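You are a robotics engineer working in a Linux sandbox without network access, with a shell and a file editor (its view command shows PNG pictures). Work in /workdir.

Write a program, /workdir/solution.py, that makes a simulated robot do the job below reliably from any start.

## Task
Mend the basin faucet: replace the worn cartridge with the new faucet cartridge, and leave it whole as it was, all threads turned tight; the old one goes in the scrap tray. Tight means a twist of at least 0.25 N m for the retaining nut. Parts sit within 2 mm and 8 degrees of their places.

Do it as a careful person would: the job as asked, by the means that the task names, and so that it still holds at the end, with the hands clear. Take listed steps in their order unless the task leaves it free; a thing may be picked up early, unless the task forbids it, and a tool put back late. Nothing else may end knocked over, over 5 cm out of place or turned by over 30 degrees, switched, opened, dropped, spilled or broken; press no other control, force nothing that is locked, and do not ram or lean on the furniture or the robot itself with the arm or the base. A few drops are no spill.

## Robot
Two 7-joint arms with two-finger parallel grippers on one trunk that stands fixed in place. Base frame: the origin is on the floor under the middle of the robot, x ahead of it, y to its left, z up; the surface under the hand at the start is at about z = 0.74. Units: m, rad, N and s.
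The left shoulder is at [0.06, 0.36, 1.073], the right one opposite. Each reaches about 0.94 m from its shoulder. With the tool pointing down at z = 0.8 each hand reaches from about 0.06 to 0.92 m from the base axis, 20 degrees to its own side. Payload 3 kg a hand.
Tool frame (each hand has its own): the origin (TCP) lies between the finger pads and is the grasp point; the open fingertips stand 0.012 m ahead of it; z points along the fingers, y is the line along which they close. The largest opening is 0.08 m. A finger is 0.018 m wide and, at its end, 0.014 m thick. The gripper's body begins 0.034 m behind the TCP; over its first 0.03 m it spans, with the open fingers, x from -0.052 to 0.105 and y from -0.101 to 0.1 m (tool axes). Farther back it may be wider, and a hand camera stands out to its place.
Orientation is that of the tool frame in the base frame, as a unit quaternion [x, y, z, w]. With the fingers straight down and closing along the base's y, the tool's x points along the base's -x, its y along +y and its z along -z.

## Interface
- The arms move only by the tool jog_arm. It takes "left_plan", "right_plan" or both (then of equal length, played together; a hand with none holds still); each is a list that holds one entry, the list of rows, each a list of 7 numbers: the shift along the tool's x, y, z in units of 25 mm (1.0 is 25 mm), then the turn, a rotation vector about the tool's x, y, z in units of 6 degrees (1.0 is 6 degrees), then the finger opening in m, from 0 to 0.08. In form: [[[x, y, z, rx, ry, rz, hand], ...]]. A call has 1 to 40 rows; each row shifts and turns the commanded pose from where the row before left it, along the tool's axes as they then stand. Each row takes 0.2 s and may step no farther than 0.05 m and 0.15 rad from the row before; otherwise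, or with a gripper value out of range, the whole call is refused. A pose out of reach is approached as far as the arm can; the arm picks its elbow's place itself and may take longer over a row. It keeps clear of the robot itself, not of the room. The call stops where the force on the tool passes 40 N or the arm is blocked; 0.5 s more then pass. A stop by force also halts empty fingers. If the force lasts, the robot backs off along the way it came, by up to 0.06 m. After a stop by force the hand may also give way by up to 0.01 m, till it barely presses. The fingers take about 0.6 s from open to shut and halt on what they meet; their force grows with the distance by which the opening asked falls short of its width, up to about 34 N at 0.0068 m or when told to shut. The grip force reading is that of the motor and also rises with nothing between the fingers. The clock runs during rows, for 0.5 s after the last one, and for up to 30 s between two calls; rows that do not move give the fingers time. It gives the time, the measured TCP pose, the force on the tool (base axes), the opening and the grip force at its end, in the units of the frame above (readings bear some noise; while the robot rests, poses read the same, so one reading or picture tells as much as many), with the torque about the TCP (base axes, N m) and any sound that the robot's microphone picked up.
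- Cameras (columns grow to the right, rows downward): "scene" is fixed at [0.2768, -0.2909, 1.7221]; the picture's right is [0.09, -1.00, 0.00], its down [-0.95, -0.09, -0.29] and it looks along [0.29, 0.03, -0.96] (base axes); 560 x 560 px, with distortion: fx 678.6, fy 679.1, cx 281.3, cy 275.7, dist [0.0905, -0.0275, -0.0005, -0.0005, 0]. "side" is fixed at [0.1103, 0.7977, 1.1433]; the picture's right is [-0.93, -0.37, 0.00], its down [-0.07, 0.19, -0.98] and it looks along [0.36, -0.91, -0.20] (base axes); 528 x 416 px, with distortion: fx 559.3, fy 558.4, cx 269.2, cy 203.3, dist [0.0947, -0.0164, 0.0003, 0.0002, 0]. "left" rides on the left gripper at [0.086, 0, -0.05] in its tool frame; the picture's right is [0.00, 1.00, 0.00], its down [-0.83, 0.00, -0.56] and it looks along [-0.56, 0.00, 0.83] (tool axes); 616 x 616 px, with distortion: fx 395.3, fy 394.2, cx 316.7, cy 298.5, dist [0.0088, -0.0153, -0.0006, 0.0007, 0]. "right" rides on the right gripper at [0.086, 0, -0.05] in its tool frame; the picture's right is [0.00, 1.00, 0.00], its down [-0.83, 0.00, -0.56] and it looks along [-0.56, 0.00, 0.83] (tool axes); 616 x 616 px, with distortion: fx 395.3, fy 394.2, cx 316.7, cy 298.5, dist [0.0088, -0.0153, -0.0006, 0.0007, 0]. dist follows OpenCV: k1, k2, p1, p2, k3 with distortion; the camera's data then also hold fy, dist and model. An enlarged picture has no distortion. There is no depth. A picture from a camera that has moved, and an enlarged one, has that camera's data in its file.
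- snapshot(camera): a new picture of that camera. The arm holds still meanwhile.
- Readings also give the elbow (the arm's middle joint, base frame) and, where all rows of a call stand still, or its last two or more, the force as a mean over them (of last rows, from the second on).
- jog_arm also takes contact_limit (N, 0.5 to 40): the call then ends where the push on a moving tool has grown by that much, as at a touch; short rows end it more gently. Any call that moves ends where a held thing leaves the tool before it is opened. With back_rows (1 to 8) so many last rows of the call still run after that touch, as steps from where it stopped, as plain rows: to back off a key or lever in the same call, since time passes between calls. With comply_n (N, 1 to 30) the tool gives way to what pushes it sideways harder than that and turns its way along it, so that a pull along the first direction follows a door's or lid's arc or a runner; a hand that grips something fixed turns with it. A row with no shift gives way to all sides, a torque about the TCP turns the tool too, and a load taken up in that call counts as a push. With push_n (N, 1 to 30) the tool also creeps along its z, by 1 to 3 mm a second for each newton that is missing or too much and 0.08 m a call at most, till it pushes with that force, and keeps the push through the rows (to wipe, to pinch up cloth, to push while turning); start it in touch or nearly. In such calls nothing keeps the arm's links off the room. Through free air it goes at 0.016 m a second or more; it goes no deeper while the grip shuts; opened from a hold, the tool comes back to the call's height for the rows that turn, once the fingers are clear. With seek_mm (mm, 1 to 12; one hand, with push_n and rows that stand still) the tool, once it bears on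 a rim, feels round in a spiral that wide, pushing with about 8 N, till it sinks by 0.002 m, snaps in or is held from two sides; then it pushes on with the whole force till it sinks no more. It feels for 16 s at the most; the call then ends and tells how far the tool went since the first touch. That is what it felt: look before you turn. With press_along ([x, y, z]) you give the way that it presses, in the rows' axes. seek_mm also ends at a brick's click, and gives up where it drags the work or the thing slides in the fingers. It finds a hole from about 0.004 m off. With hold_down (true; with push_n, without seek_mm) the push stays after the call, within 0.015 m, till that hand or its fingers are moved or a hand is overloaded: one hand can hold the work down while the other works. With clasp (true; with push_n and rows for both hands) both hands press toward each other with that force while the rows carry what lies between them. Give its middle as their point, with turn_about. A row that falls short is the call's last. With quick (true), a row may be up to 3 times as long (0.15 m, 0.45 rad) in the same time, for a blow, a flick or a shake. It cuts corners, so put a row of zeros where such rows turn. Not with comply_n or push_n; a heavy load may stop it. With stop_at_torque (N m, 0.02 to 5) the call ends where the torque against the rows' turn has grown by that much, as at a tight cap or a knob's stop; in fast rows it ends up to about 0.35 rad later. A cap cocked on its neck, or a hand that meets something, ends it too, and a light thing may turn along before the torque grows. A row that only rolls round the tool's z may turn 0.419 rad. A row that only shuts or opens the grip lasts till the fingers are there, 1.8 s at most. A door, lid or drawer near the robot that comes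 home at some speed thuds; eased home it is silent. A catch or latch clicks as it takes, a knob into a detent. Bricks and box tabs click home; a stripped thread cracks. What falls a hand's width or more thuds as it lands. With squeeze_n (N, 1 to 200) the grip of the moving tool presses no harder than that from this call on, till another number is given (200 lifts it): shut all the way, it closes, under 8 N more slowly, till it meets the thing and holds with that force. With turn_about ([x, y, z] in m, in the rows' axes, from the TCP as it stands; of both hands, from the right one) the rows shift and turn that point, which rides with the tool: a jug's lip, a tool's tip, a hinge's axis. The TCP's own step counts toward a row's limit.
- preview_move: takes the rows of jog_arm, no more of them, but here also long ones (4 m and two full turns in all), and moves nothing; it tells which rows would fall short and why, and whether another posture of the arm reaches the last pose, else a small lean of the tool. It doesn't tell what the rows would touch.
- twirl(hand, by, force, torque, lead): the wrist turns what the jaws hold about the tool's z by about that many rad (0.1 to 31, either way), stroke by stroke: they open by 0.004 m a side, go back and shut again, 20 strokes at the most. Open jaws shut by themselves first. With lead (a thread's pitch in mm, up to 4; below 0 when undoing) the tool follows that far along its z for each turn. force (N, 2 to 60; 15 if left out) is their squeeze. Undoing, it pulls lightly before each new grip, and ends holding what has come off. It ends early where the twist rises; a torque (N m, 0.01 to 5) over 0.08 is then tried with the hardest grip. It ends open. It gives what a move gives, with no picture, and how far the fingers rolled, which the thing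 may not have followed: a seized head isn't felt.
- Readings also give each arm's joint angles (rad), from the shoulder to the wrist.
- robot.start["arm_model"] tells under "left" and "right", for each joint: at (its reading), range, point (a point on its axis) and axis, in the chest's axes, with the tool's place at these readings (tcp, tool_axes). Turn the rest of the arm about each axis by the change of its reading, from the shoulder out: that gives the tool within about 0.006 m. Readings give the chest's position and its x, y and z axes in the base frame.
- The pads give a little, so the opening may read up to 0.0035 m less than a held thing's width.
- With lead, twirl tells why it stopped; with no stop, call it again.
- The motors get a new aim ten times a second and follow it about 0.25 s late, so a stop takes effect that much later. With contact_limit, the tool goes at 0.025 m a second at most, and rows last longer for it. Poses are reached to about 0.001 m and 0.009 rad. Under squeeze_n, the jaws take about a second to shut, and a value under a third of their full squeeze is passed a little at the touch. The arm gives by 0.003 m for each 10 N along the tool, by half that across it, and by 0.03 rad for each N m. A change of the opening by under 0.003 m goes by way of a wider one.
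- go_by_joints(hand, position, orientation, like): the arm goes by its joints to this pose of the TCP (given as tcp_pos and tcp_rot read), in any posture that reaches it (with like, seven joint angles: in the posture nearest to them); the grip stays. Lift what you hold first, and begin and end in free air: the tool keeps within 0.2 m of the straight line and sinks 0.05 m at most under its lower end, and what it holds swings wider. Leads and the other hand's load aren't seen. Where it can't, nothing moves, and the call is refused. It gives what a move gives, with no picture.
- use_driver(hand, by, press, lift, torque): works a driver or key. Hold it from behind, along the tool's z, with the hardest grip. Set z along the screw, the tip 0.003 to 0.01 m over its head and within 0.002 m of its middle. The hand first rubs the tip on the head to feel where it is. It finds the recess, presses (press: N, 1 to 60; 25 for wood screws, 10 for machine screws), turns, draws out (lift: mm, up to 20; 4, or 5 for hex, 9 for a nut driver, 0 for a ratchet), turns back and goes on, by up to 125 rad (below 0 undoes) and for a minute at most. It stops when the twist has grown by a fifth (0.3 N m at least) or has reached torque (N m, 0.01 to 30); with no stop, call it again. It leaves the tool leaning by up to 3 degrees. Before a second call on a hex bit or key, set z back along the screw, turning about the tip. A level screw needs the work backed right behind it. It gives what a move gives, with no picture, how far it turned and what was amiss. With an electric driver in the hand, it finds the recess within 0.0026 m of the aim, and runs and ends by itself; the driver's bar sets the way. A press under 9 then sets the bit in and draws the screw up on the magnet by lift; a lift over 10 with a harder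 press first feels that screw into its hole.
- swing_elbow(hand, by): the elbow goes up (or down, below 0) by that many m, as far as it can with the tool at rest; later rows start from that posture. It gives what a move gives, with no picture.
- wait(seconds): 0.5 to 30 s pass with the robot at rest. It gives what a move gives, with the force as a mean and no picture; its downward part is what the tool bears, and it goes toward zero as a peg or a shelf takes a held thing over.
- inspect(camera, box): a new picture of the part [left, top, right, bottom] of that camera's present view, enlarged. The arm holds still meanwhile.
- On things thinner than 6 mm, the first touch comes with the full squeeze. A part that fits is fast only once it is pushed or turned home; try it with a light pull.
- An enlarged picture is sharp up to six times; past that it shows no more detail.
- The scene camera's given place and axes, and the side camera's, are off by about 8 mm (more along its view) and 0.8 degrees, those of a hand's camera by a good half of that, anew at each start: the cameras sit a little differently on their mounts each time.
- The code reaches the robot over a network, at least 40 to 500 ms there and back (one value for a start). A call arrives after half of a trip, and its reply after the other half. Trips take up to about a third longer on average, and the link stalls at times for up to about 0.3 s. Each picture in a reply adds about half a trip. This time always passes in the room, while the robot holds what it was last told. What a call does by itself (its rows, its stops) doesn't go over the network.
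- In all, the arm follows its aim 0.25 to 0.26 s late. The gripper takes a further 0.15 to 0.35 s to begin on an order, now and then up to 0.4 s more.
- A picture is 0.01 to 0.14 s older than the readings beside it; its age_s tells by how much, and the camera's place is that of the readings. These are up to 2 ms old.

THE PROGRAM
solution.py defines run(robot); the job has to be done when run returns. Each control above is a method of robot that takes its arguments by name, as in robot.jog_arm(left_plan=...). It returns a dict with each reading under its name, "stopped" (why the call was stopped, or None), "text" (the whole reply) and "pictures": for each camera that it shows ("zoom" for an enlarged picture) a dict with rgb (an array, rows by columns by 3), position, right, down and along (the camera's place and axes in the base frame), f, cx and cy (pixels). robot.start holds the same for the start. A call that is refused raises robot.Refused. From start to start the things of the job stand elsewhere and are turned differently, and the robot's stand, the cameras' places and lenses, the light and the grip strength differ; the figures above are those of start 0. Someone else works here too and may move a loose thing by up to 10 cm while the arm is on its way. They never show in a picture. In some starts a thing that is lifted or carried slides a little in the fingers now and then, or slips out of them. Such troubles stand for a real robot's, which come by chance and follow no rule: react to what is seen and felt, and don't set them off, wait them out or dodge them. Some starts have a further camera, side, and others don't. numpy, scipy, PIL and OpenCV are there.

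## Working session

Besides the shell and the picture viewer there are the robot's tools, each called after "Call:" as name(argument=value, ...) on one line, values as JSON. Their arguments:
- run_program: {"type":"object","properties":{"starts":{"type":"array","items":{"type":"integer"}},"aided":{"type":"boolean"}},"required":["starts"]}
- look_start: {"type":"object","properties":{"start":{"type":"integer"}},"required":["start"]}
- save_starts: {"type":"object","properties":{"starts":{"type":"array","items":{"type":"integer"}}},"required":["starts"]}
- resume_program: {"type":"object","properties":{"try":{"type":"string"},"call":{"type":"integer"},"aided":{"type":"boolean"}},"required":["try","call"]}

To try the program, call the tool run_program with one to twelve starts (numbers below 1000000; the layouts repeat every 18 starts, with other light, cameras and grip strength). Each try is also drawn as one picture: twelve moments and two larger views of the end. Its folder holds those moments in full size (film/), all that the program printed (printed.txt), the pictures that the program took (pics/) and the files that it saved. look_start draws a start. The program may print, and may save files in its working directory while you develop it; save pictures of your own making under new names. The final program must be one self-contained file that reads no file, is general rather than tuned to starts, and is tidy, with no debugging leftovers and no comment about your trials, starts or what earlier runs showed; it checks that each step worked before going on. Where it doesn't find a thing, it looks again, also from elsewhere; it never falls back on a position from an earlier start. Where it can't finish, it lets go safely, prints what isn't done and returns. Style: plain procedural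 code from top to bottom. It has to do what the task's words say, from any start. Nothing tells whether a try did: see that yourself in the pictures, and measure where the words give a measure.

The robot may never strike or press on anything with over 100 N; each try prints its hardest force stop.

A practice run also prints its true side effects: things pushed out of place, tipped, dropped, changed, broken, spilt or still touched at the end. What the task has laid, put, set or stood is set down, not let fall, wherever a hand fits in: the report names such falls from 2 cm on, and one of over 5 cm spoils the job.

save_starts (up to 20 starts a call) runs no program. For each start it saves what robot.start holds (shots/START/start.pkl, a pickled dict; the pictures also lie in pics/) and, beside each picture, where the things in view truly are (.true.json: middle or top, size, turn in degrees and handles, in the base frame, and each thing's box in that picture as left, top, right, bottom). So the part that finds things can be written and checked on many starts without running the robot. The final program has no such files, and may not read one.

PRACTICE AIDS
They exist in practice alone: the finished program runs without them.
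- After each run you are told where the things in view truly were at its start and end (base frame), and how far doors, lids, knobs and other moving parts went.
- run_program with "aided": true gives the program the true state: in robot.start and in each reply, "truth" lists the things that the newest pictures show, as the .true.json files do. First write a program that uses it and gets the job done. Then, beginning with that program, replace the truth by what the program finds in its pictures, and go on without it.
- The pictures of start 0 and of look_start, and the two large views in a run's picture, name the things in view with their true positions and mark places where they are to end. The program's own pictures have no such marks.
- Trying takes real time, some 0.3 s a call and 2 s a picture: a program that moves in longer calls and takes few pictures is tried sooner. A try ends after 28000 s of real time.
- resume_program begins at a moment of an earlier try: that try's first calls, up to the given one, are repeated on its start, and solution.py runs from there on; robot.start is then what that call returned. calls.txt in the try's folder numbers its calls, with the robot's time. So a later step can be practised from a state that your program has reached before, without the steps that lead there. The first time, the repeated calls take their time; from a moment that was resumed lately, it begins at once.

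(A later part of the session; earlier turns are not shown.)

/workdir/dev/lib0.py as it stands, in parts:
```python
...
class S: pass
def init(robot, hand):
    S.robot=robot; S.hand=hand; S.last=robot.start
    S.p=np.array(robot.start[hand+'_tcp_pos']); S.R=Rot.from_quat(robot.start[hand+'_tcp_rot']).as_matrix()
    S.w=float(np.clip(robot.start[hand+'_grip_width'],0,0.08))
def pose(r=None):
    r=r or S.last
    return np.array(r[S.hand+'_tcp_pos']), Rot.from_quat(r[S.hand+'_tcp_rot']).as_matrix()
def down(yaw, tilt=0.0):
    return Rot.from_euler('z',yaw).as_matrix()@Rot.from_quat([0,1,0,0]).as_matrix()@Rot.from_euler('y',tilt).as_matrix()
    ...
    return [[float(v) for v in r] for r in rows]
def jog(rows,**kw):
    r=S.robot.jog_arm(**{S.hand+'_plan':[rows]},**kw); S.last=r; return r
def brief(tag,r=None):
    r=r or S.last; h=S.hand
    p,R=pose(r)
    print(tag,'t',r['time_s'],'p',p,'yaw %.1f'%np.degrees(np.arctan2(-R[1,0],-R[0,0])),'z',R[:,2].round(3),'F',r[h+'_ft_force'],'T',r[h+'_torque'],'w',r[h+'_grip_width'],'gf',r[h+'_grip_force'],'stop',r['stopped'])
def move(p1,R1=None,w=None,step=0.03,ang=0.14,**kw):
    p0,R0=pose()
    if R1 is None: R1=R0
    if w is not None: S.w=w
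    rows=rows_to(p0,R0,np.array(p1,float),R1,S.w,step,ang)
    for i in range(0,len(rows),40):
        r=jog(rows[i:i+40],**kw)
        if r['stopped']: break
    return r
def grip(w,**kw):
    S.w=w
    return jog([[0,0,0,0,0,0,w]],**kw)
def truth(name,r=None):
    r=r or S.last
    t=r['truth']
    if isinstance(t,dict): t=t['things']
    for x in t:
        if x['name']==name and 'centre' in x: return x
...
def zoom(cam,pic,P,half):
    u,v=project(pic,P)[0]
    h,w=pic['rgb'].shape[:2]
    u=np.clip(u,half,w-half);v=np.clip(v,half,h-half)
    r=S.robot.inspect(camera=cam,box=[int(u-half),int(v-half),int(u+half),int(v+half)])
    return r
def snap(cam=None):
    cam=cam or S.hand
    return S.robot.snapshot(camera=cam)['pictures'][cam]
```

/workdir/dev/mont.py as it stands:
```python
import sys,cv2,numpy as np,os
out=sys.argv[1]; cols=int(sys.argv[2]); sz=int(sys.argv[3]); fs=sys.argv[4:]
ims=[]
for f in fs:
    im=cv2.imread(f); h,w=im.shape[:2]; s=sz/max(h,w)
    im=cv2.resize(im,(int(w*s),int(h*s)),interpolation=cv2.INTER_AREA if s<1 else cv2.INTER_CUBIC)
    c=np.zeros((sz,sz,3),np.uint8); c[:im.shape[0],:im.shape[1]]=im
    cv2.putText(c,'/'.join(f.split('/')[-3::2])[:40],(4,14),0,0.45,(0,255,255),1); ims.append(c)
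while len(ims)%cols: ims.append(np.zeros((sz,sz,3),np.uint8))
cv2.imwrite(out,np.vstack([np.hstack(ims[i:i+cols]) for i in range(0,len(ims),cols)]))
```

View /workdir/pics/m.png

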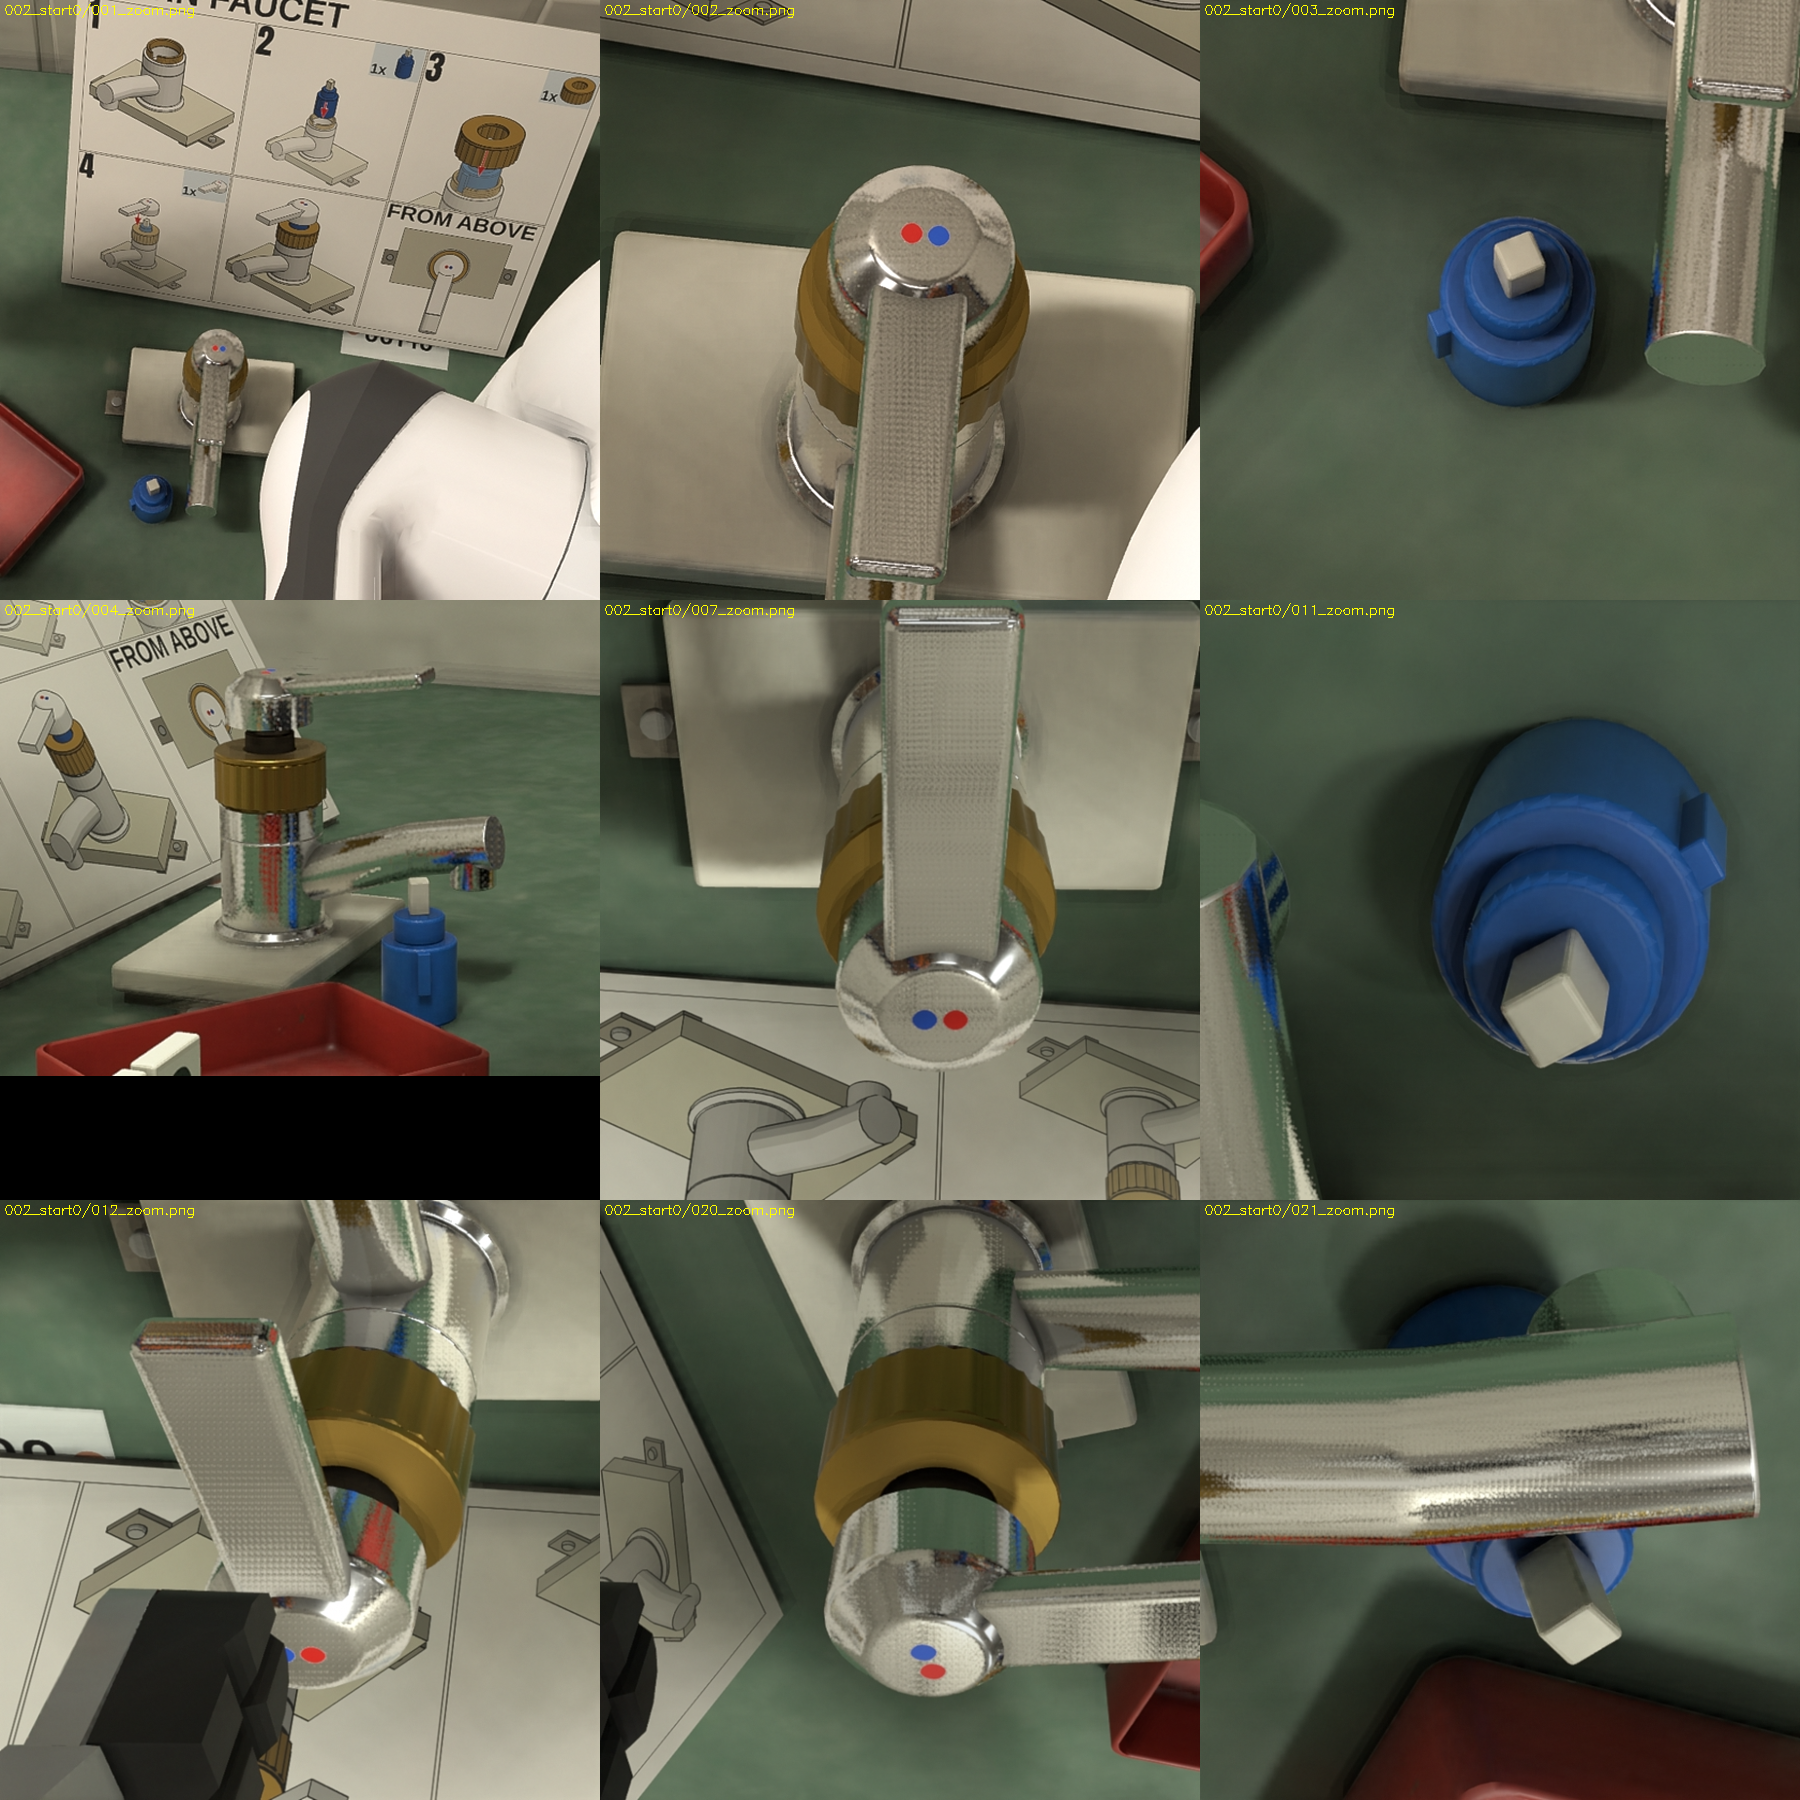

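```bash
cd /workdir; cat > dev/e2.py <<'EOF'
def T(tag,names=('faucet lever','retaining nut','worn cartridge','faucet cartridge')):
    r=S.robot.snapshot(camera='side')
    for n in names:
        t=truth(n,r)
        if t: print('   ',tag,n,t['centre'],t['yaw'],t['tilt'],t['foot_top_z'])
    return r['pictures']['side']
def run(robot):
    init(robot,'right')
    A=np.array([0.64,-0.32,0])
    Z=lambda z: np.array([0,0,z])
    move(A+Z(0.95),down(0)); brief('above')
    move(A+Z(0.876),down(0),step=0.015); brief('at')
    move(A+Z(0.876),down(0),step=0.015); brief('at')
    r=grip(0); brief('shut'); print(r['text'])
    p=snap(); 
    for i in range(8):
        r=jog([[0,0,-0.1,0,0,0,0]]); brief('pull')
    move(A+Z(0.93),down(0),step=0.01); brief('up')
    p=T('lifted'); zoom('side',p,A+Z(0.87),50)
    B=np.array([0.60,-0.47,0])
    move(B+Z(0.93),down(0)); brief('over')
    move(B+Z(0.765),down(0),step=0.02); brief('low')
    r=move(B+Z(0.745),down(0),step=0.003,contact_limit=4); brief('touch'); print(r['text'])
    p=T('touch'); 
    grip(0.07); brief('open')
    robot.wait(seconds=1)
    p=T('let go'); 
    move(B+Z(0.90),down(0)); 
    p=snap(); zoom('right',p,B+Z(0.76),100)
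    move(B+Z(0.95),down(0),w=0.08); 
    move(A+Z(0.95),down(0)); 
    p=snap(); zoom('right',p,A+Z(0.85),80)
    move(A+Z(0.842),down(0),step=0.015); 
    move(A+Z(0.842),down(0),step=0.015); brief('at nut')
    p=snap()
    r=robot.twirl(hand='right',by=-12,force=30,torque=1.0,lead=-1.5); S.last=r; print(r['text'])
    p=T('twirled'); zoom('side',p,A+Z(0.87),50)
    p=snap()
EOF
cat dev/lib0.py dev/e2.py > solution.py
```

```text
(no output)
```

Call:
run_program(starts=[0], aided=true)

```text
start 0: the program ran to its end; ended at 52 s after 37 calls; force stops 0; side effects: tap nut is still touched; picture: runs/003_start0/film.png
truly, at the start (base frame, m): faucet cartridge middle [0.546, -0.277, 0.773], turned -152.0 degrees; retaining nut middle [0.64, -0.32, 0.839], turned -90.0 degrees; faucet lever middle [0.609, -0.32, 0.88], turned -90.0 degrees; worn cartridge middle [0.638, -0.32, 0.843], turned -90.0 degrees; scrap tray top [0.554, -0.123, 0.744], turned -123.0 degrees; number zero tile middle [0.525, 0.017, 0.789], turned -90.0 degrees; number three tile middle [0.525, 0.058, 0.789], turned -90.0 degrees; number nine tile middle [0.525, 0.099, 0.789], turned -90.0 degrees; number one tile middle [0.525, 0.14, 0.789], turned -90.0 degrees; oak number board middle [0.65, 0.14, 0.757], turned -90.0 degrees; scrap tray middle [0.554, -0.123, 0.757], turned -123.0 degrees; number six tile middle [0.525, 0.181, 0.789], turned -90.0 degrees; tile holder middle [0.525, 0.14, 0.754], turned -90.0 degrees; number zero tile middle [0.525, 0.222, 0.789], turned -90.0 degrees; measuring jug middle [0.22, -0.773, 1.02], turned 180.0 degrees; number eight tile middle [0.525, 0.263, 0.789], turned -90.0 degrees
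truly, at the end (base frame, m): faucet cartridge middle [0.546, -0.277, 0.773], turned -152.0 degrees; retaining nut middle [0.64, -0.32, 0.84], turned 108.0 degrees; faucet lever middle [0.571, -0.47, 0.756], turned -90.0 degrees; worn cartridge middle [0.638, -0.32, 0.843], turned -90.0 degrees; scrap tray top [0.554, -0.123, 0.744], turned -123.0 degrees; leaflet middle [0.834, -0.388, 0.873], turned -95.0 degrees; scrap tray middle [0.554, -0.123, 0.757], turned -123.0 degrees; number zero tile middle [0.525, 0.017, 0.789], turned -90.0 degrees; number three tile middle [0.525, 0.058, 0.789], turned -90.0 degrees; number nine tile middle [0.525, 0.099, 0.789], turned -90.0 degrees; number one tile middle [0.525, 0.14, 0.789], turned -90.0 degrees; oak number board middle [0.65, 0.14, 0.757], turned -90.0 degrees; number six tile middle [0.525, 0.181, 0.789], turned -90.0 degrees; tile holder middle [0.525, 0.14, 0.754], turned -90.0 degrees; number zero tile middle [0.525, 0.222, 0.789], turned -90.0 degrees; number eight tile middle [0.525, 0.263, 0.789], turned -90.0 degrees
.01, 0.03, 0.0]
right_grip_width: 0.0413
right_grip_force: 33.4
right_joint angles: [-0.244, 0.602, 0.038, 2.164, -0.058, 0.377, -0.159]
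right_elbow: [0.2971, -0.4191, 1.2876]
right joints allow a turn about the tool's z of: [2.967, -4.189]
chest position: [0.0, 0.0, 1.073]
chest axes: [[1.0, 0.0, 0.0], [0.0, 1.0, 0.0], [0.0, 0.0, 1.0]]
stopped in row 7 (right hand): the force on the tool changed by as much as was asked; the commanded pose now lies on the row's line, as far along as the tool got
    touch faucet lever [0.57, -0.47, 0.755] -90.0 1 [0.738, 0.772]
    touch retaining nut [0.64, -0.32, 0.839] -90.0 0 [0.827, 0.851]
    touch worn cartridge [0.638, -0.32, 0.843] -90.0 0 [0.81, 0.876]
    touch faucet cartridge [0.546, -0.277, 0.773] -152.0 0 [0.74, 0.806]
open t 28.1 p [ 0.6017 -0.47    0.7527] yaw -0.0 z [ 0.  0. -1.] F [-0.8, 0.0, 0.7] T [0.0, 0.0, -0.02] w 0.0705 gf 0.1 stop None
    let go faucet lever [0.571, -0.47, 0.756] -90.0 0 [0.74, 0.771]
    let go retaining nut [0.64, -0.32, 0.839] -90.0 0 [0.827, 0.851]
    let go worn cartridge [0.638, -0.32, 0.843] -90.0 0 [0.81, 0.876]
    let go faucet cartridge [0.546, -0.277, 0.773] -152.0 0 [0.74, 0.806]
at nut t 41.5 p [ 0.6402 -0.3197  0.8417] yaw 0.0 z [ 0.002 -0.002 -1.   ] F [-1.4, 3.6, 4.9] T [-0.05, -0.02, 0.0] w 0.08 gf 0.0 stop None
time_s: 50.0
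left_tcp_pos: [0.6399, -0.0112, 1.0512]
left_tcp_rot: [0.0, 1.0, 0.0, 0.0]
left_ft_force: [-0.4, 0.0, -0.1]
left_torque: [0.0, 0.0, -0.01]
left_grip_width: 0.0803
left_grip_force: 0.0
left_joint angles: [0.489, 0.456, 0.099, 1.489, -0.047, 1.199, 0.595]
left_elbow: [0.2444, 0.2521, 1.3217]
right_tcp_pos: [0.6407, -0.3198, 0.8426]
right_tcp_rot: [0.988, 0.154, -0.001, 0.001]
right_ft_force: [2.1, 0.9, -0.5]
right_torque: [-0.22, -0.18, -0.05]
right_grip_width: 0.0538
right_grip_force: 29.4
right_joint angles: [-0.658, 0.6, 0.731, 2.066, -0.625, 0.705, -2.969]
right_elbow: [0.2743, -0.4551, 1.2989]
the right forearm leant on something, up to 26 N
chest position: [0.0, 0.0, 1.073]
chest axes: [[1.0, 0.0, 0.0], [0.0, 1.0, 0.0], [0.0, 0.0, 1.0]]
stops so far: 1
stopped: the arm was blocked; the commanded pose is now the measured one
fingers rolled: -3.211
strokes: 2
    twirled faucet lever [0.571, -0.47, 0.756] -90.0 0 [0.74, 0.771]
    twirled retaining nut [0.64, -0.32, 0.84] 108.0 0 [0.827, 0.852]
    twirled worn cartridge [0.638, -0.32, 0.843] -90.0 0 [0.81, 0.876]
    twirled faucet cartridge [0.546, -0.277, 0.773] -152.0 0 [0.74, 0.806]
```

```bash
cd /workdir; grep -v '^left\|^chest' runs/003_start0/printed.txt | cut -c1-220 | head -50; cat runs/003_start0/calls.txt | tail -8; ls runs/003_start0/pics/*.png; python3 dev/mont.py pics/m.png 3 500 $(ls runs/003_start0/pics/*zoom*.png) $(ls runs/003_start0/pics/*right*.png | tail -5)
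```

```text
above t 2.5 p [ 0.6392 -0.32    0.9471] yaw -0.0 z [-0.002 -0.002 -1.   ] F [0.4, -0.1, -0.4] T [-0.02, 0.0, 0.04] w 0.0797 gf 0.1 stop None
at t 4.3 p [ 0.642  -0.3199  0.8776] yaw -0.0 z [ 0.  0. -1.] F [-0.9, 0.3, 0.6] T [-0.01, -0.01, 0.03] w 0.0797 gf 0.0 stop None
at t 5.3 p [ 0.6403 -0.3201  0.8764] yaw -0.0 z [ 0.  0. -1.] F [0.3, 0.3, -0.6] T [-0.01, 0.03, 0.0] w 0.0797 gf 0.1 stop None
shut t 7.6 p [ 0.6402 -0.32    0.8764] yaw -0.0 z [ 0.  0. -1.] F [0.6, -0.4, -0.7] T [-0.02, 0.02, -0.02] w 0.0417 gf 33.5 stop None
time_s: 7.6
right_tcp_pos: [0.6402, -0.32, 0.8764]
right_tcp_rot: [0.0, 1.0, 0.0, 0.0]
right_ft_force: [0.6, -0.4, -0.7]
right_mean force: [-0.13, 0.13, 0.07]
right_torque: [-0.02, 0.02, -0.02]
right_grip_width: 0.0417
right_grip_force: 33.5
right_joint angles: [-0.087, 0.382, 0.157, 2.105, -0.094, 0.661, 0.133]
right_elbow: [0.2548, -0.3626, 1.3333]
right joints allow a turn about the tool's z of: [2.618, -4.363]
pull t 9.1 p [ 0.6402 -0.32    0.8764] yaw -0.0 z [ 0.  0. -1.] F [4.7, 0.6, -5.2] T [-0.02, -0.01, -0.01] w 0.0417 gf 33.8 stop None
pull t 10.2 p [ 0.6393 -0.32    0.8814] yaw -0.0 z [ 0.002  0.    -1.   ] F [2.3, 0.4, -1.2] T [0.03, -0.07, 0.02] w 0.0417 gf 33.5 stop None
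pull t 11.2 p [ 0.6395 -0.3198  0.8835] yaw -0.0 z [ 0.002  0.    -1.   ] F [4.4, -1.0, -2.9] T [0.01, -0.07, 0.02] w 0.0417 gf 33.3 stop None
pull t 12.3 p [ 0.6386 -0.3197  0.8866] yaw -0.0 z [ 0.002  0.    -1.   ] F [1.5, -0.3, -0.9] T [-0.03, -0.05, 0.02] w 0.0417 gf 33.6 stop None
pull t 13.4 p [ 0.6386 -0.3197  0.8892] yaw -0.0 z [ 0.  0. -1.] F [0.4, 0.1, -1.9] T [0.0, 0.0, 0.0] w 0.0417 gf 33.9 stop None
pull t 14.4 p [ 0.6385 -0.3199  0.8909] yaw -0.0 z [ 0.  0. -1.] F [-1.4, -0.6, -0.5] T [0.0, -0.02, -0.01] w 0.0417 gf 33.3 stop None
pull t 15.5 p [ 0.6387 -0.3199  0.8948] yaw -0.0 z [ 0.  0. -1.] F [-0.5, -0.5, -2.8] T [0.0, -0.02, 0.0] w 0.0417 gf 33.9 stop None
pull t 16.5 p [ 0.6385 -0.32    0.8973] yaw -0.0 z [ 0.  0. -1.] F [-0.9, 0.0, -0.9] T [0.0, 0.0, -0.03] w 0.0417 gf 33.7 stop None
up t 18.1 p [ 0.6421 -0.3196  0.9309] yaw -0.0 z [ 0.  0. -1.] F [0.2, 0.3, -1.0] T [0.0, -0.02, 0.01] w 0.0417 gf 34.0 stop None
    lifted faucet lever [0.611, -0.32, 0.935] -90.0 0 [0.919, 0.95]
    lifted retaining nut [0.64, -0.32, 0.839] -90.0 0 [0.827, 0.851]
    lifted worn cartridge [0.638, -0.32, 0.843] -90.0 0 [0.81, 0.876]
    lifted faucet cartridge [0.546, -0.277, 0.773] -152.0 0 [0.74, 0.806]
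over t 21.3 p [ 0.5961 -0.4692  0.9284] yaw -0.0 z [ 0.  0. -1.] F [0.4, 0.2, -1.2] T [-0.03, -0.01, 0.03] w 0.0413 gf 33.6 stop None
low t 23.9 p [ 0.601  -0.4707  0.7664] yaw -0.0 z [ 0.002  0.    -1.   ] F [0.4, 0.0, -1.3] T [0.0, -0.03, -0.02] w 0.0413 gf 33.1 stop None
touch t 26.0 p [ 0.6017 -0.47    0.7527] yaw -0.0 z [ 0.  0. -1.] F [-1.0, 0.5, -1.4] T [-0.01, 0.03, 0.0] w 0.0413 gf 33.4 stop stopped in row 7 (right hand): the force on the tool changed by as much as was asked; the c
time_s: 26.0
right_tcp_pos: [0.6017, -0.47, 0.7527]
right_tcp_rot: [0.0, 1.0, 0.0, 0.0]
right_ft_force: [-1.0, 0.5, -1.4]
right_torque: [-0.01, 0.03, 0.0]
right_grip_width: 0.0413
right_grip_force: 33.4
right_joint angles: [-0.244, 0.602, 0.038, 2.164, -0.058, 0.377, -0.159]
right_elbow: [0.2971, -0.4191, 1.2876]
right joints allow a turn about the tool's z of: [2.967, -4.189]
stopped in row 7 (right hand): the force on the tool changed by as much as was asked; the commanded pose now lies on the row's line, as far along as the tool got
    touch faucet lever [0.57, -0.47, 0.755] -90.0 1 [0.738, 0.772]
    touch retaining nut [0.64, -0.32, 0.839] -90.0 0 [0.827, 0.851]
    touch worn cartridge [0.638, -0.32, 0.843] -90.0 0 [0.81, 0.876]
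    touch faucet cartridge [0.546, -0.277, 0.773] -152.0 0 [0.74, 0.806]
open t 28.1 p [ 0.6017 -0.47    0.7527] yaw -0.0 z [ 0.  0. -1.] F [-0.8, 0.0, 0.7] T [0.0, 0.0, -0.02] w 0.0705 gf 0.1 stop None
    let go faucet lever [0.571, -0.47, 0.756] -90.0 0 [0.74, 0.771]
    let go retaining nut [0.64, -0.32, 0.839] -90.0 0 [0.827, 0.851]
    let go worn cartridge [0.638, -0.32, 0.843] -90.0 0 [0.81, 0.876]
30 37.8 s inspect
31 40.4 s jog_arm
32 41.5 s jog_arm
33 41.8 s snapshot
34 50.0 s twirl
35 50.2 s snapshot
36 50.7 s inspect
37 51.2 s snapshot
runs/003_start0/pics/000_left.png
runs/003_start0/pics/000_right.png
runs/003_start0/pics/000_scene.png
runs/003_start0/pics/000_side.png
runs/003_start0/pics/006_right.png
runs/003_start0/pics/018_side.png
runs/003_start0/pics/019_zoom.png
runs/003_start0/pics/024_side.png
runs/003_start0/pics/028_side.png
runs/003_start0/pics/030_right.png
runs/003_start0/pics/031_zoom.png
runs/003_start0/pics/035_right.png
runs/003_start0/pics/036_zoom.png
runs/003_start0/pics/039_right.png
runs/003_start0/pics/042_side.png
runs/003_start0/pics/043_zoom.png
runs/003_start0/pics/044_right.png
```

View /workdir/pics/m.png

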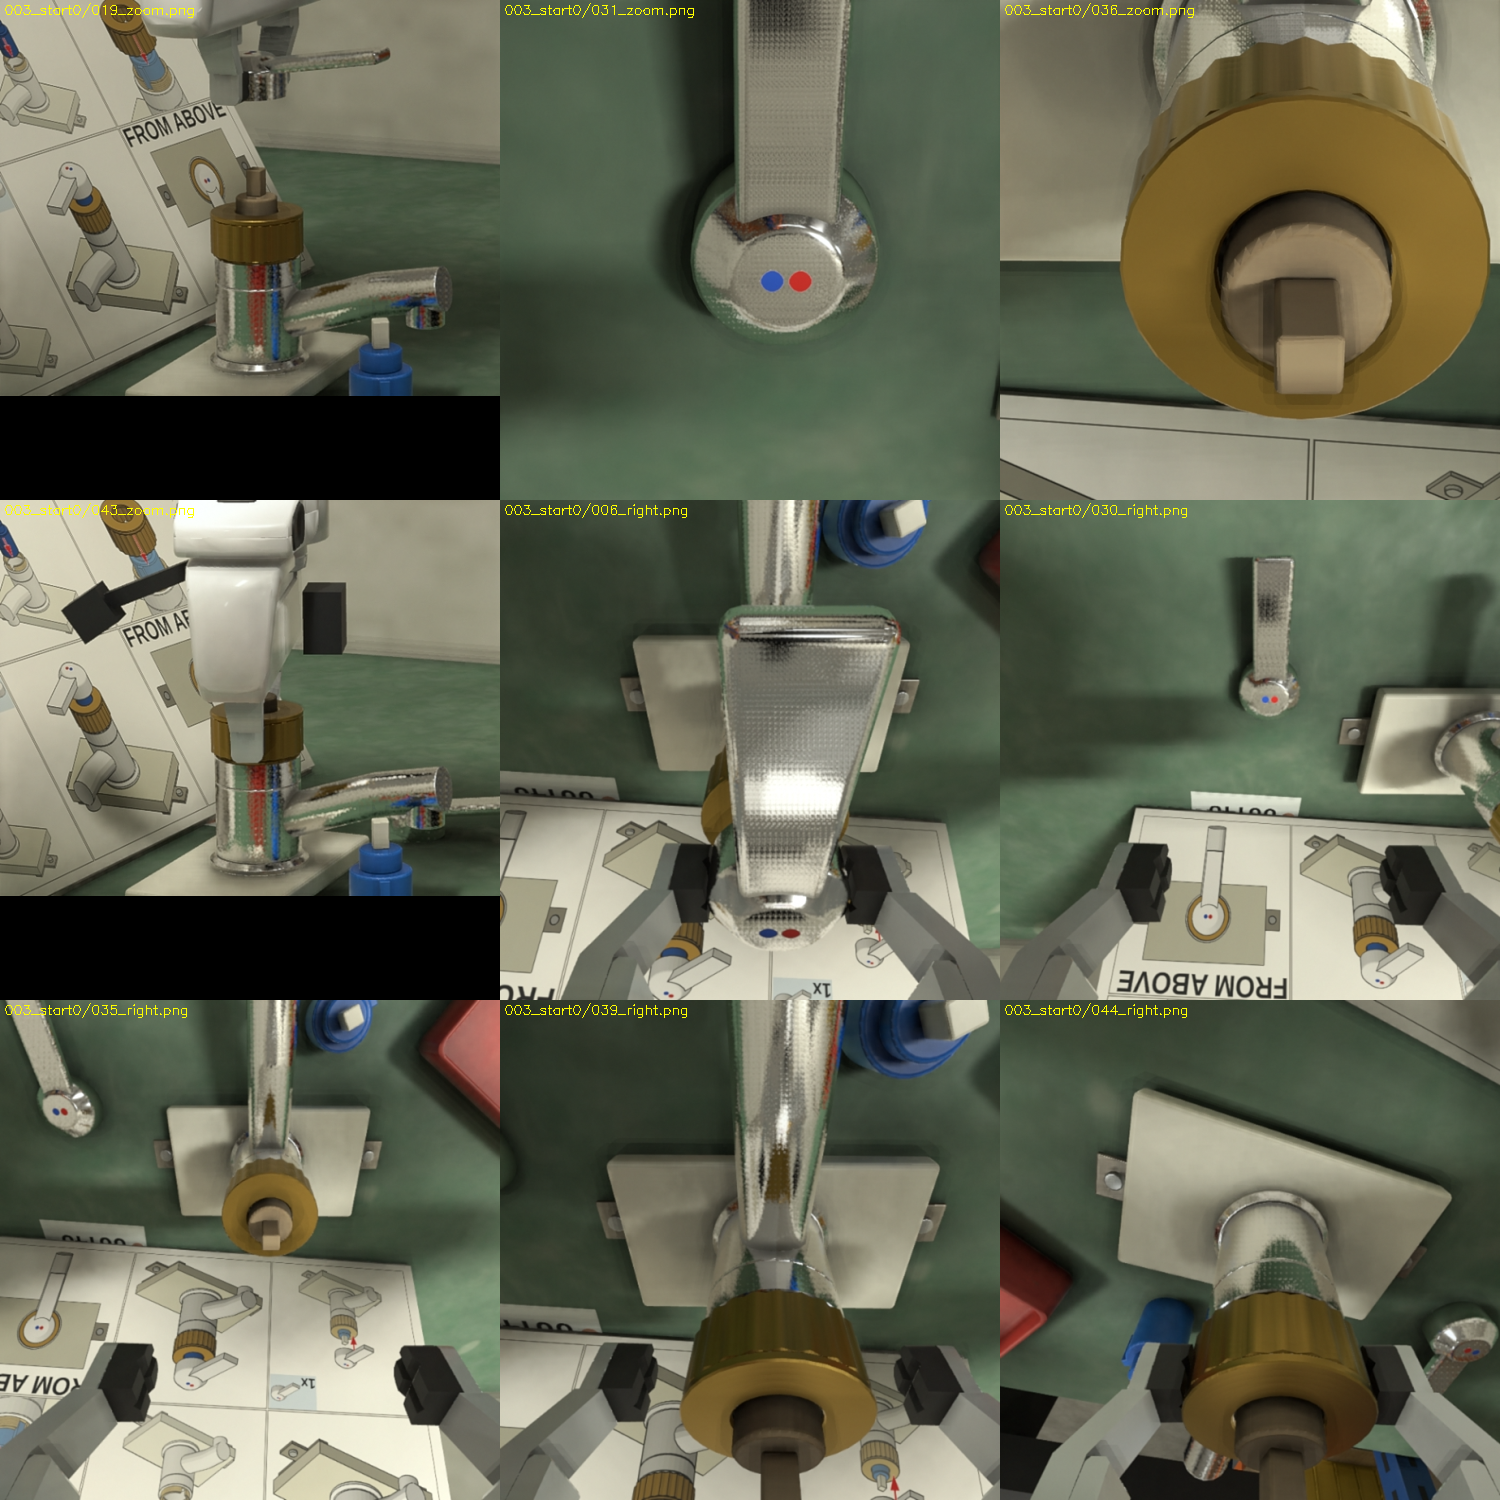

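View /workdir/runs/003_start0/film.png

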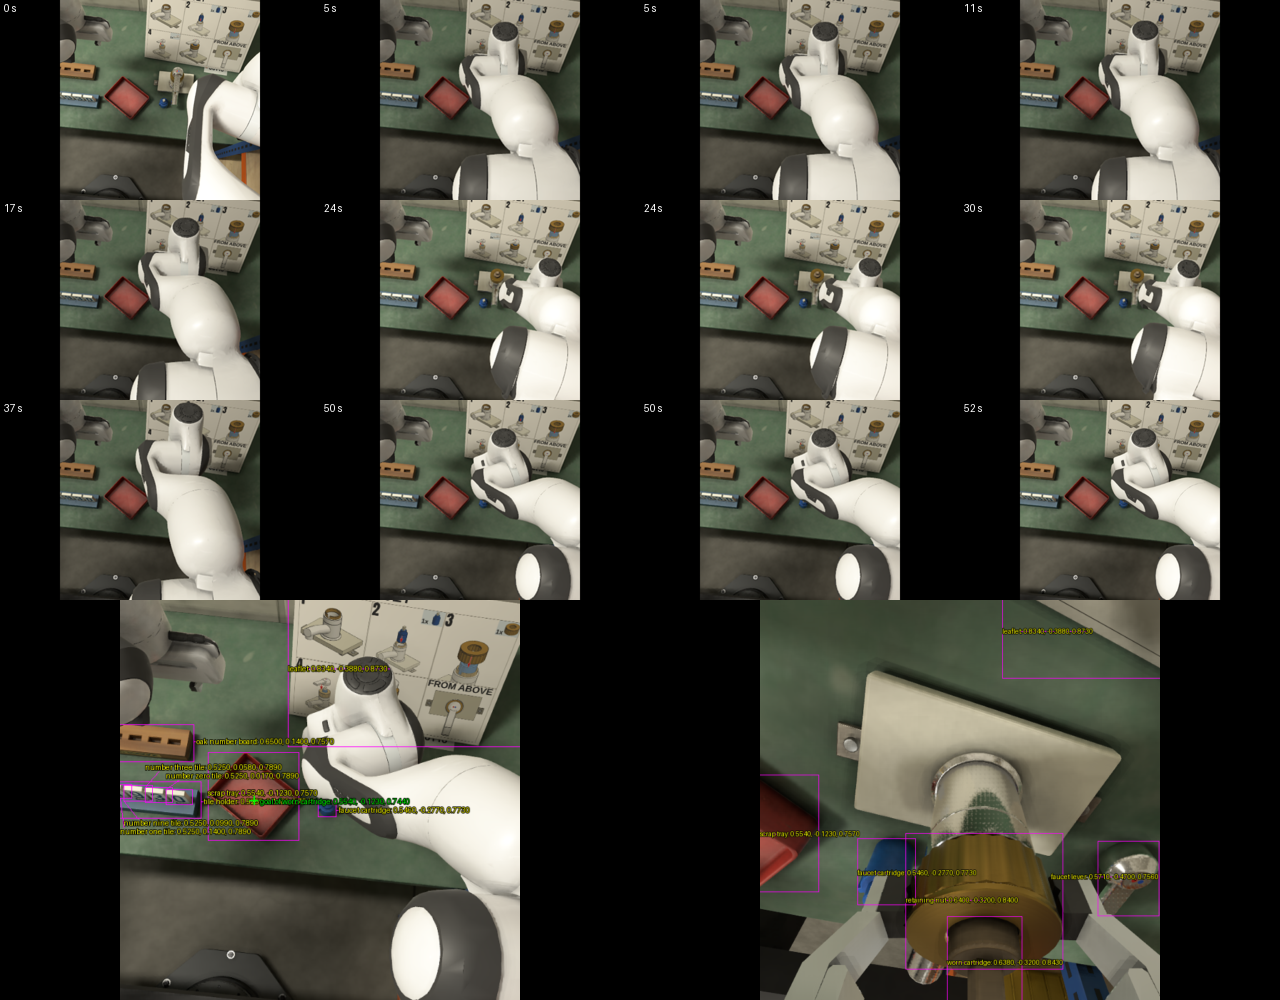

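```bash
cd /workdir; python3 - <<'EOF'
s=open('dev/lib0.py').read()
s=s.replace('''def jog(rows,**kw):
    r=S.robot.jog_arm(**{S.hand+'_plan':[rows]},**kw); S.last=r; return r
''','''def jog(rows,**kw):
    r=S.robot.jog_arm(**{S.hand+'_plan':[rows]},**kw); S.last=r
    for row in rows:
        S.p=S.p+S.R@np.array(row[:3])*0.025
        S.R=S.R@Rot.from_rotvec(np.array(row[3:6])*np.radians(6)).as_matrix()
    if r['stopped'] or 'push_n' in kw or 'comply_n' in kw:
        S.p,S.R=pose(r)
    return r
''')
s=s.replace('''    p0,R0=pose()
    if R1 is None''','''    p0,R0=S.p,S.R
    if R1 is None''')
s=s.replace("'p',p,","'p',p,'err',((p-S.p)*1000).round(1),")
s+='''
def T(tag,names=('faucet lever','retaining nut','worn cartridge','faucet cartridge'),cam='side'):
    r=S.robot.snapshot(camera=cam)
    for n in names:
        t=truth(n,r)
        if t: print('   ',tag,n,t['centre'],t['yaw'],t['tilt'],t['foot_top_z'])
    return r['pictures'][cam]
Z=lambda z: np.array([0,0,z])
def extra(r):
    print('   |',[l for l in r['text'].split('\\n') if not l.startswith(('left','chest','time','right_tcp','right_ft','right_torq','right_grip','right_joint','right_elb','right joints'))])
'''
open('dev/lib0.py','w').write(s)
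EOF
cat > dev/e3.py <<'EOF'
def run(robot):
    init(robot,'right')
    A=np.array([0.64,-0.32,0])
    move(A+Z(0.95),down(0)); brief('above')
    robot.wait(seconds=1); r=jog([[0,0,0,0,0,0,0.08]]); brief('above')
    move(A+Z(0.874),down(0),step=0.015); brief('at')
    r=grip(0); brief('shut')
    move(A+Z(0.93),down(0),step=0.005); brief('up')
    B=np.array([0.60,-0.47,0])
    move(B+Z(0.93),down(0)); brief('over')
    move(B+Z(0.765),down(0),step=0.02); brief('low')
    r=move(B+Z(0.745),down(0),step=0.003,contact_limit=4); brief('touch')
    grip(0.07); brief('open')
    move(B+Z(0.95),down(0),w=0.08); brief('up')
    move(A+Z(0.95),down(-0.8)); brief('over')
    move(A+Z(0.845),down(-0.8),step=0.015); brief('at nut')
    z=0.845
    for k in range(14):
        grip(0); brief('shut')
        if k>0:
            move(A+Z(z+0.002),step=0.002); brief('  pull'); T('pull',['retaining nut'],'right')
            move(A+Z(z),step=0.002)
        if k==0:
            for j in range(4):
                move(A+Z(z),down(-0.8+0.05*(j+1))); brief('   first')
        z+=0.0005
        r=move(A+Z(z),down(0.8),ang=0.14); brief('turned'); extra(r)
        T('turned',['retaining nut'],'right')
        grip(0.064)
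        move(A+Z(z),down(-0.8),ang=0.4); brief('back')
        T('back',['retaining nut'],'right')
EOF
cat dev/lib0.py dev/e3.py > solution.py
```

```text
(no output)
```

Call:
run_program(starts=[0], aided=true)

```text
start 0: the program ran to its end; ended at 204 s after 140 calls; force stops 0; side effects: none; picture: runs/004_start0/film.png
truly, at the start (base frame, m): faucet cartridge middle [0.546, -0.277, 0.773], turned -152.0 degrees; retaining nut middle [0.64, -0.32, 0.839], turned -90.0 degrees; faucet lever middle [0.609, -0.32, 0.88], turned -90.0 degrees; worn cartridge middle [0.638, -0.32, 0.843], turned -90.0 degrees; scrap tray top [0.554, -0.123, 0.744], turned -123.0 degrees; number zero tile middle [0.525, 0.017, 0.789], turned -90.0 degrees; number three tile middle [0.525, 0.058, 0.789], turned -90.0 degrees; number nine tile middle [0.525, 0.099, 0.789], turned -90.0 degrees; number one tile middle [0.525, 0.14, 0.789], turned -90.0 degrees; oak number board middle [0.65, 0.14, 0.757], turned -90.0 degrees; scrap tray middle [0.554, -0.123, 0.757], turned -123.0 degrees; number six tile middle [0.525, 0.181, 0.789], turned -90.0 degrees; tile holder middle [0.525, 0.14, 0.754], turned -90.0 degrees; number zero tile middle [0.525, 0.222, 0.789], turned -90.0 degrees; measuring jug middle [0.22, -0.773, 1.02], turned 180.0 degrees; number eight tile middle [0.525, 0.263, 0.789], turned -90.0 degrees
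truly, at the end (base frame, m): faucet cartridge middle [0.546, -0.277, 0.773], turned -152.0 degrees; retaining nut middle [0.64, -0.32, 0.843], turned 109.0 degrees; faucet lever middle [0.568, -0.469, 0.756], turned -90.0 degrees; worn cartridge middle [0.638, -0.32, 0.843], turned -90.0 degrees; scrap tray top [0.554, -0.123, 0.744], turned -123.0 degrees; leaflet middle [0.834, -0.388, 0.873], turned -95.0 degrees; scrap tray middle [0.554, -0.123, 0.757], turned -123.0 degrees; number zero tile middle [0.525, 0.017, 0.789], turned -90.0 degrees; number three tile middle [0.525, 0.058, 0.789], turned -90.0 degrees; number nine tile middle [0.525, 0.099, 0.789], turned -90.0 degrees; number one tile middle [0.525, 0.14, 0.789], turned -90.0 degrees; oak number board middle [0.65, 0.14, 0.757], turned -90.0 degrees; number six tile middle [0.525, 0.181, 0.789], turned -90.0 degrees; tile holder middle [0.525, 0.14, 0.754], turned -90.0 degrees; number zero tile middle [0.525, 0.222, 0.789], turned -90.0 degrees; number eight tile middle [0.525, 0.263, 0.789], turned -90.0 degrees
8] T [0.0, 0.02, 0.06] w 0.0538 gf 33.9 stop None
  pull t 169.2 p [ 0.6396 -0.3198  0.8466] err [-0.4  0.2 -5.9] yaw -46.1 z [ 0.002 -0.001 -1.   ] F [2.6, -0.1, -3.6] T [-0.03, 0.07, 0.01] w 0.0538 gf 34.1 stop None
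    pull retaining nut [0.64, -0.32, 0.843] -167.0 0 [0.831, 0.855]
turned t 174.3 p [ 0.6398 -0.3202  0.8469] err [-0.2 -0.2 -4.1] yaw 45.9 z [ 0.002  0.001 -1.   ] F [0.2, 0.5, 2.0] T [0.01, 0.04, -0.02] w 0.0538 gf 34.1 stop None
   | []
    turned retaining nut [0.64, -0.32, 0.843] -75.0 0 [0.831, 0.855]
back t 177.9 p [ 0.6401 -0.3194  0.846 ] err [ 0.1  0.6 -5. ] yaw -46.5 z [-0.001 -0.002 -1.   ] F [-0.3, -0.6, -0.7] T [-0.01, -0.03, 0.0] w 0.064 gf 0.0 stop None
    back retaining nut [0.64, -0.32, 0.843] -75.0 0 [0.831, 0.855]
shut t 180.4 p [ 0.6399 -0.3193  0.8459] err [-0.1  0.7 -5.1] yaw -45.9 z [-0.003 -0.003 -1.   ] F [-0.5, 0.8, 0.2] T [-0.01, 0.04, -0.02] w 0.0538 gf 34.0 stop None
  pull t 181.6 p [ 0.6396 -0.3193  0.8474] err [-0.4  0.7 -5.6] yaw -45.9 z [-0.003 -0.003 -1.   ] F [0.1, -0.2, -1.6] T [-0.02, 0.03, 0.0] w 0.0538 gf 34.3 stop None
    pull retaining nut [0.64, -0.32, 0.845] -75.0 0 [0.833, 0.857]
turned t 186.7 p [ 0.6397 -0.32    0.8461] err [-0.3  0.  -5.4] yaw 45.6 z [ 0.001 -0.002 -1.   ] F [0.2, 0.3, 0.8] T [-0.01, 0.02, 0.0] w 0.0538 gf 34.0 stop None
   | []
    turned retaining nut [0.64, -0.32, 0.843] 17.0 0 [0.831, 0.855]
back t 190.8 p [ 0.6399 -0.3193  0.8462] err [-0.1  0.7 -5.3] yaw -46.2 z [-0.002 -0.004 -1.   ] F [0.2, 0.5, -0.5] T [-0.05, -0.01, 0.01] w 0.0637 gf 0.1 stop None
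    back retaining nut [0.64, -0.32, 0.843] 17.0 0 [0.831, 0.855]
shut t 193.2 p [ 0.64   -0.3196  0.8461] err [ 0.   0.4 -5.4] yaw -45.9 z [ 0.    -0.004 -1.   ] F [0.5, 0.4, 0.5] T [0.01, 0.01, 0.0] w 0.0538 gf 33.6 stop None
  pull t 194.4 p [ 0.6396 -0.3201  0.8476] err [-0.4 -0.1 -5.9] yaw -45.9 z [-0.002 -0.004 -1.   ] F [1.3, 0.7, -1.3] T [-0.01, -0.02, -0.01] w 0.0538 gf 34.3 stop None
    pull retaining nut [0.64, -0.32, 0.845] 17.0 0 [0.833, 0.857]
turned t 199.4 p [ 0.64   -0.3204  0.8462] err [ 0.  -0.4 -5.8] yaw 45.9 z [ 0.003 -0.001 -1.   ] F [0.2, 0.2, 1.3] T [0.07, -0.05, 0.0] w 0.0538 gf 33.7 stop None
   | []
    turned retaining nut [0.64, -0.32, 0.843] 109.0 0 [0.831, 0.855]
back t 203.0 p [ 0.6408 -0.3195  0.8457] err [ 0.8  0.5 -6.3] yaw -46.2 z [-0.003  0.003 -1.   ] F [0.0, -0.3, 1.0] T [0.01, -0.01, 0.07] w 0.0637 gf 0.0 stop None
    back retaining nut [0.64, -0.32, 0.843] 109.0 0 [0.831, 0.855]
```

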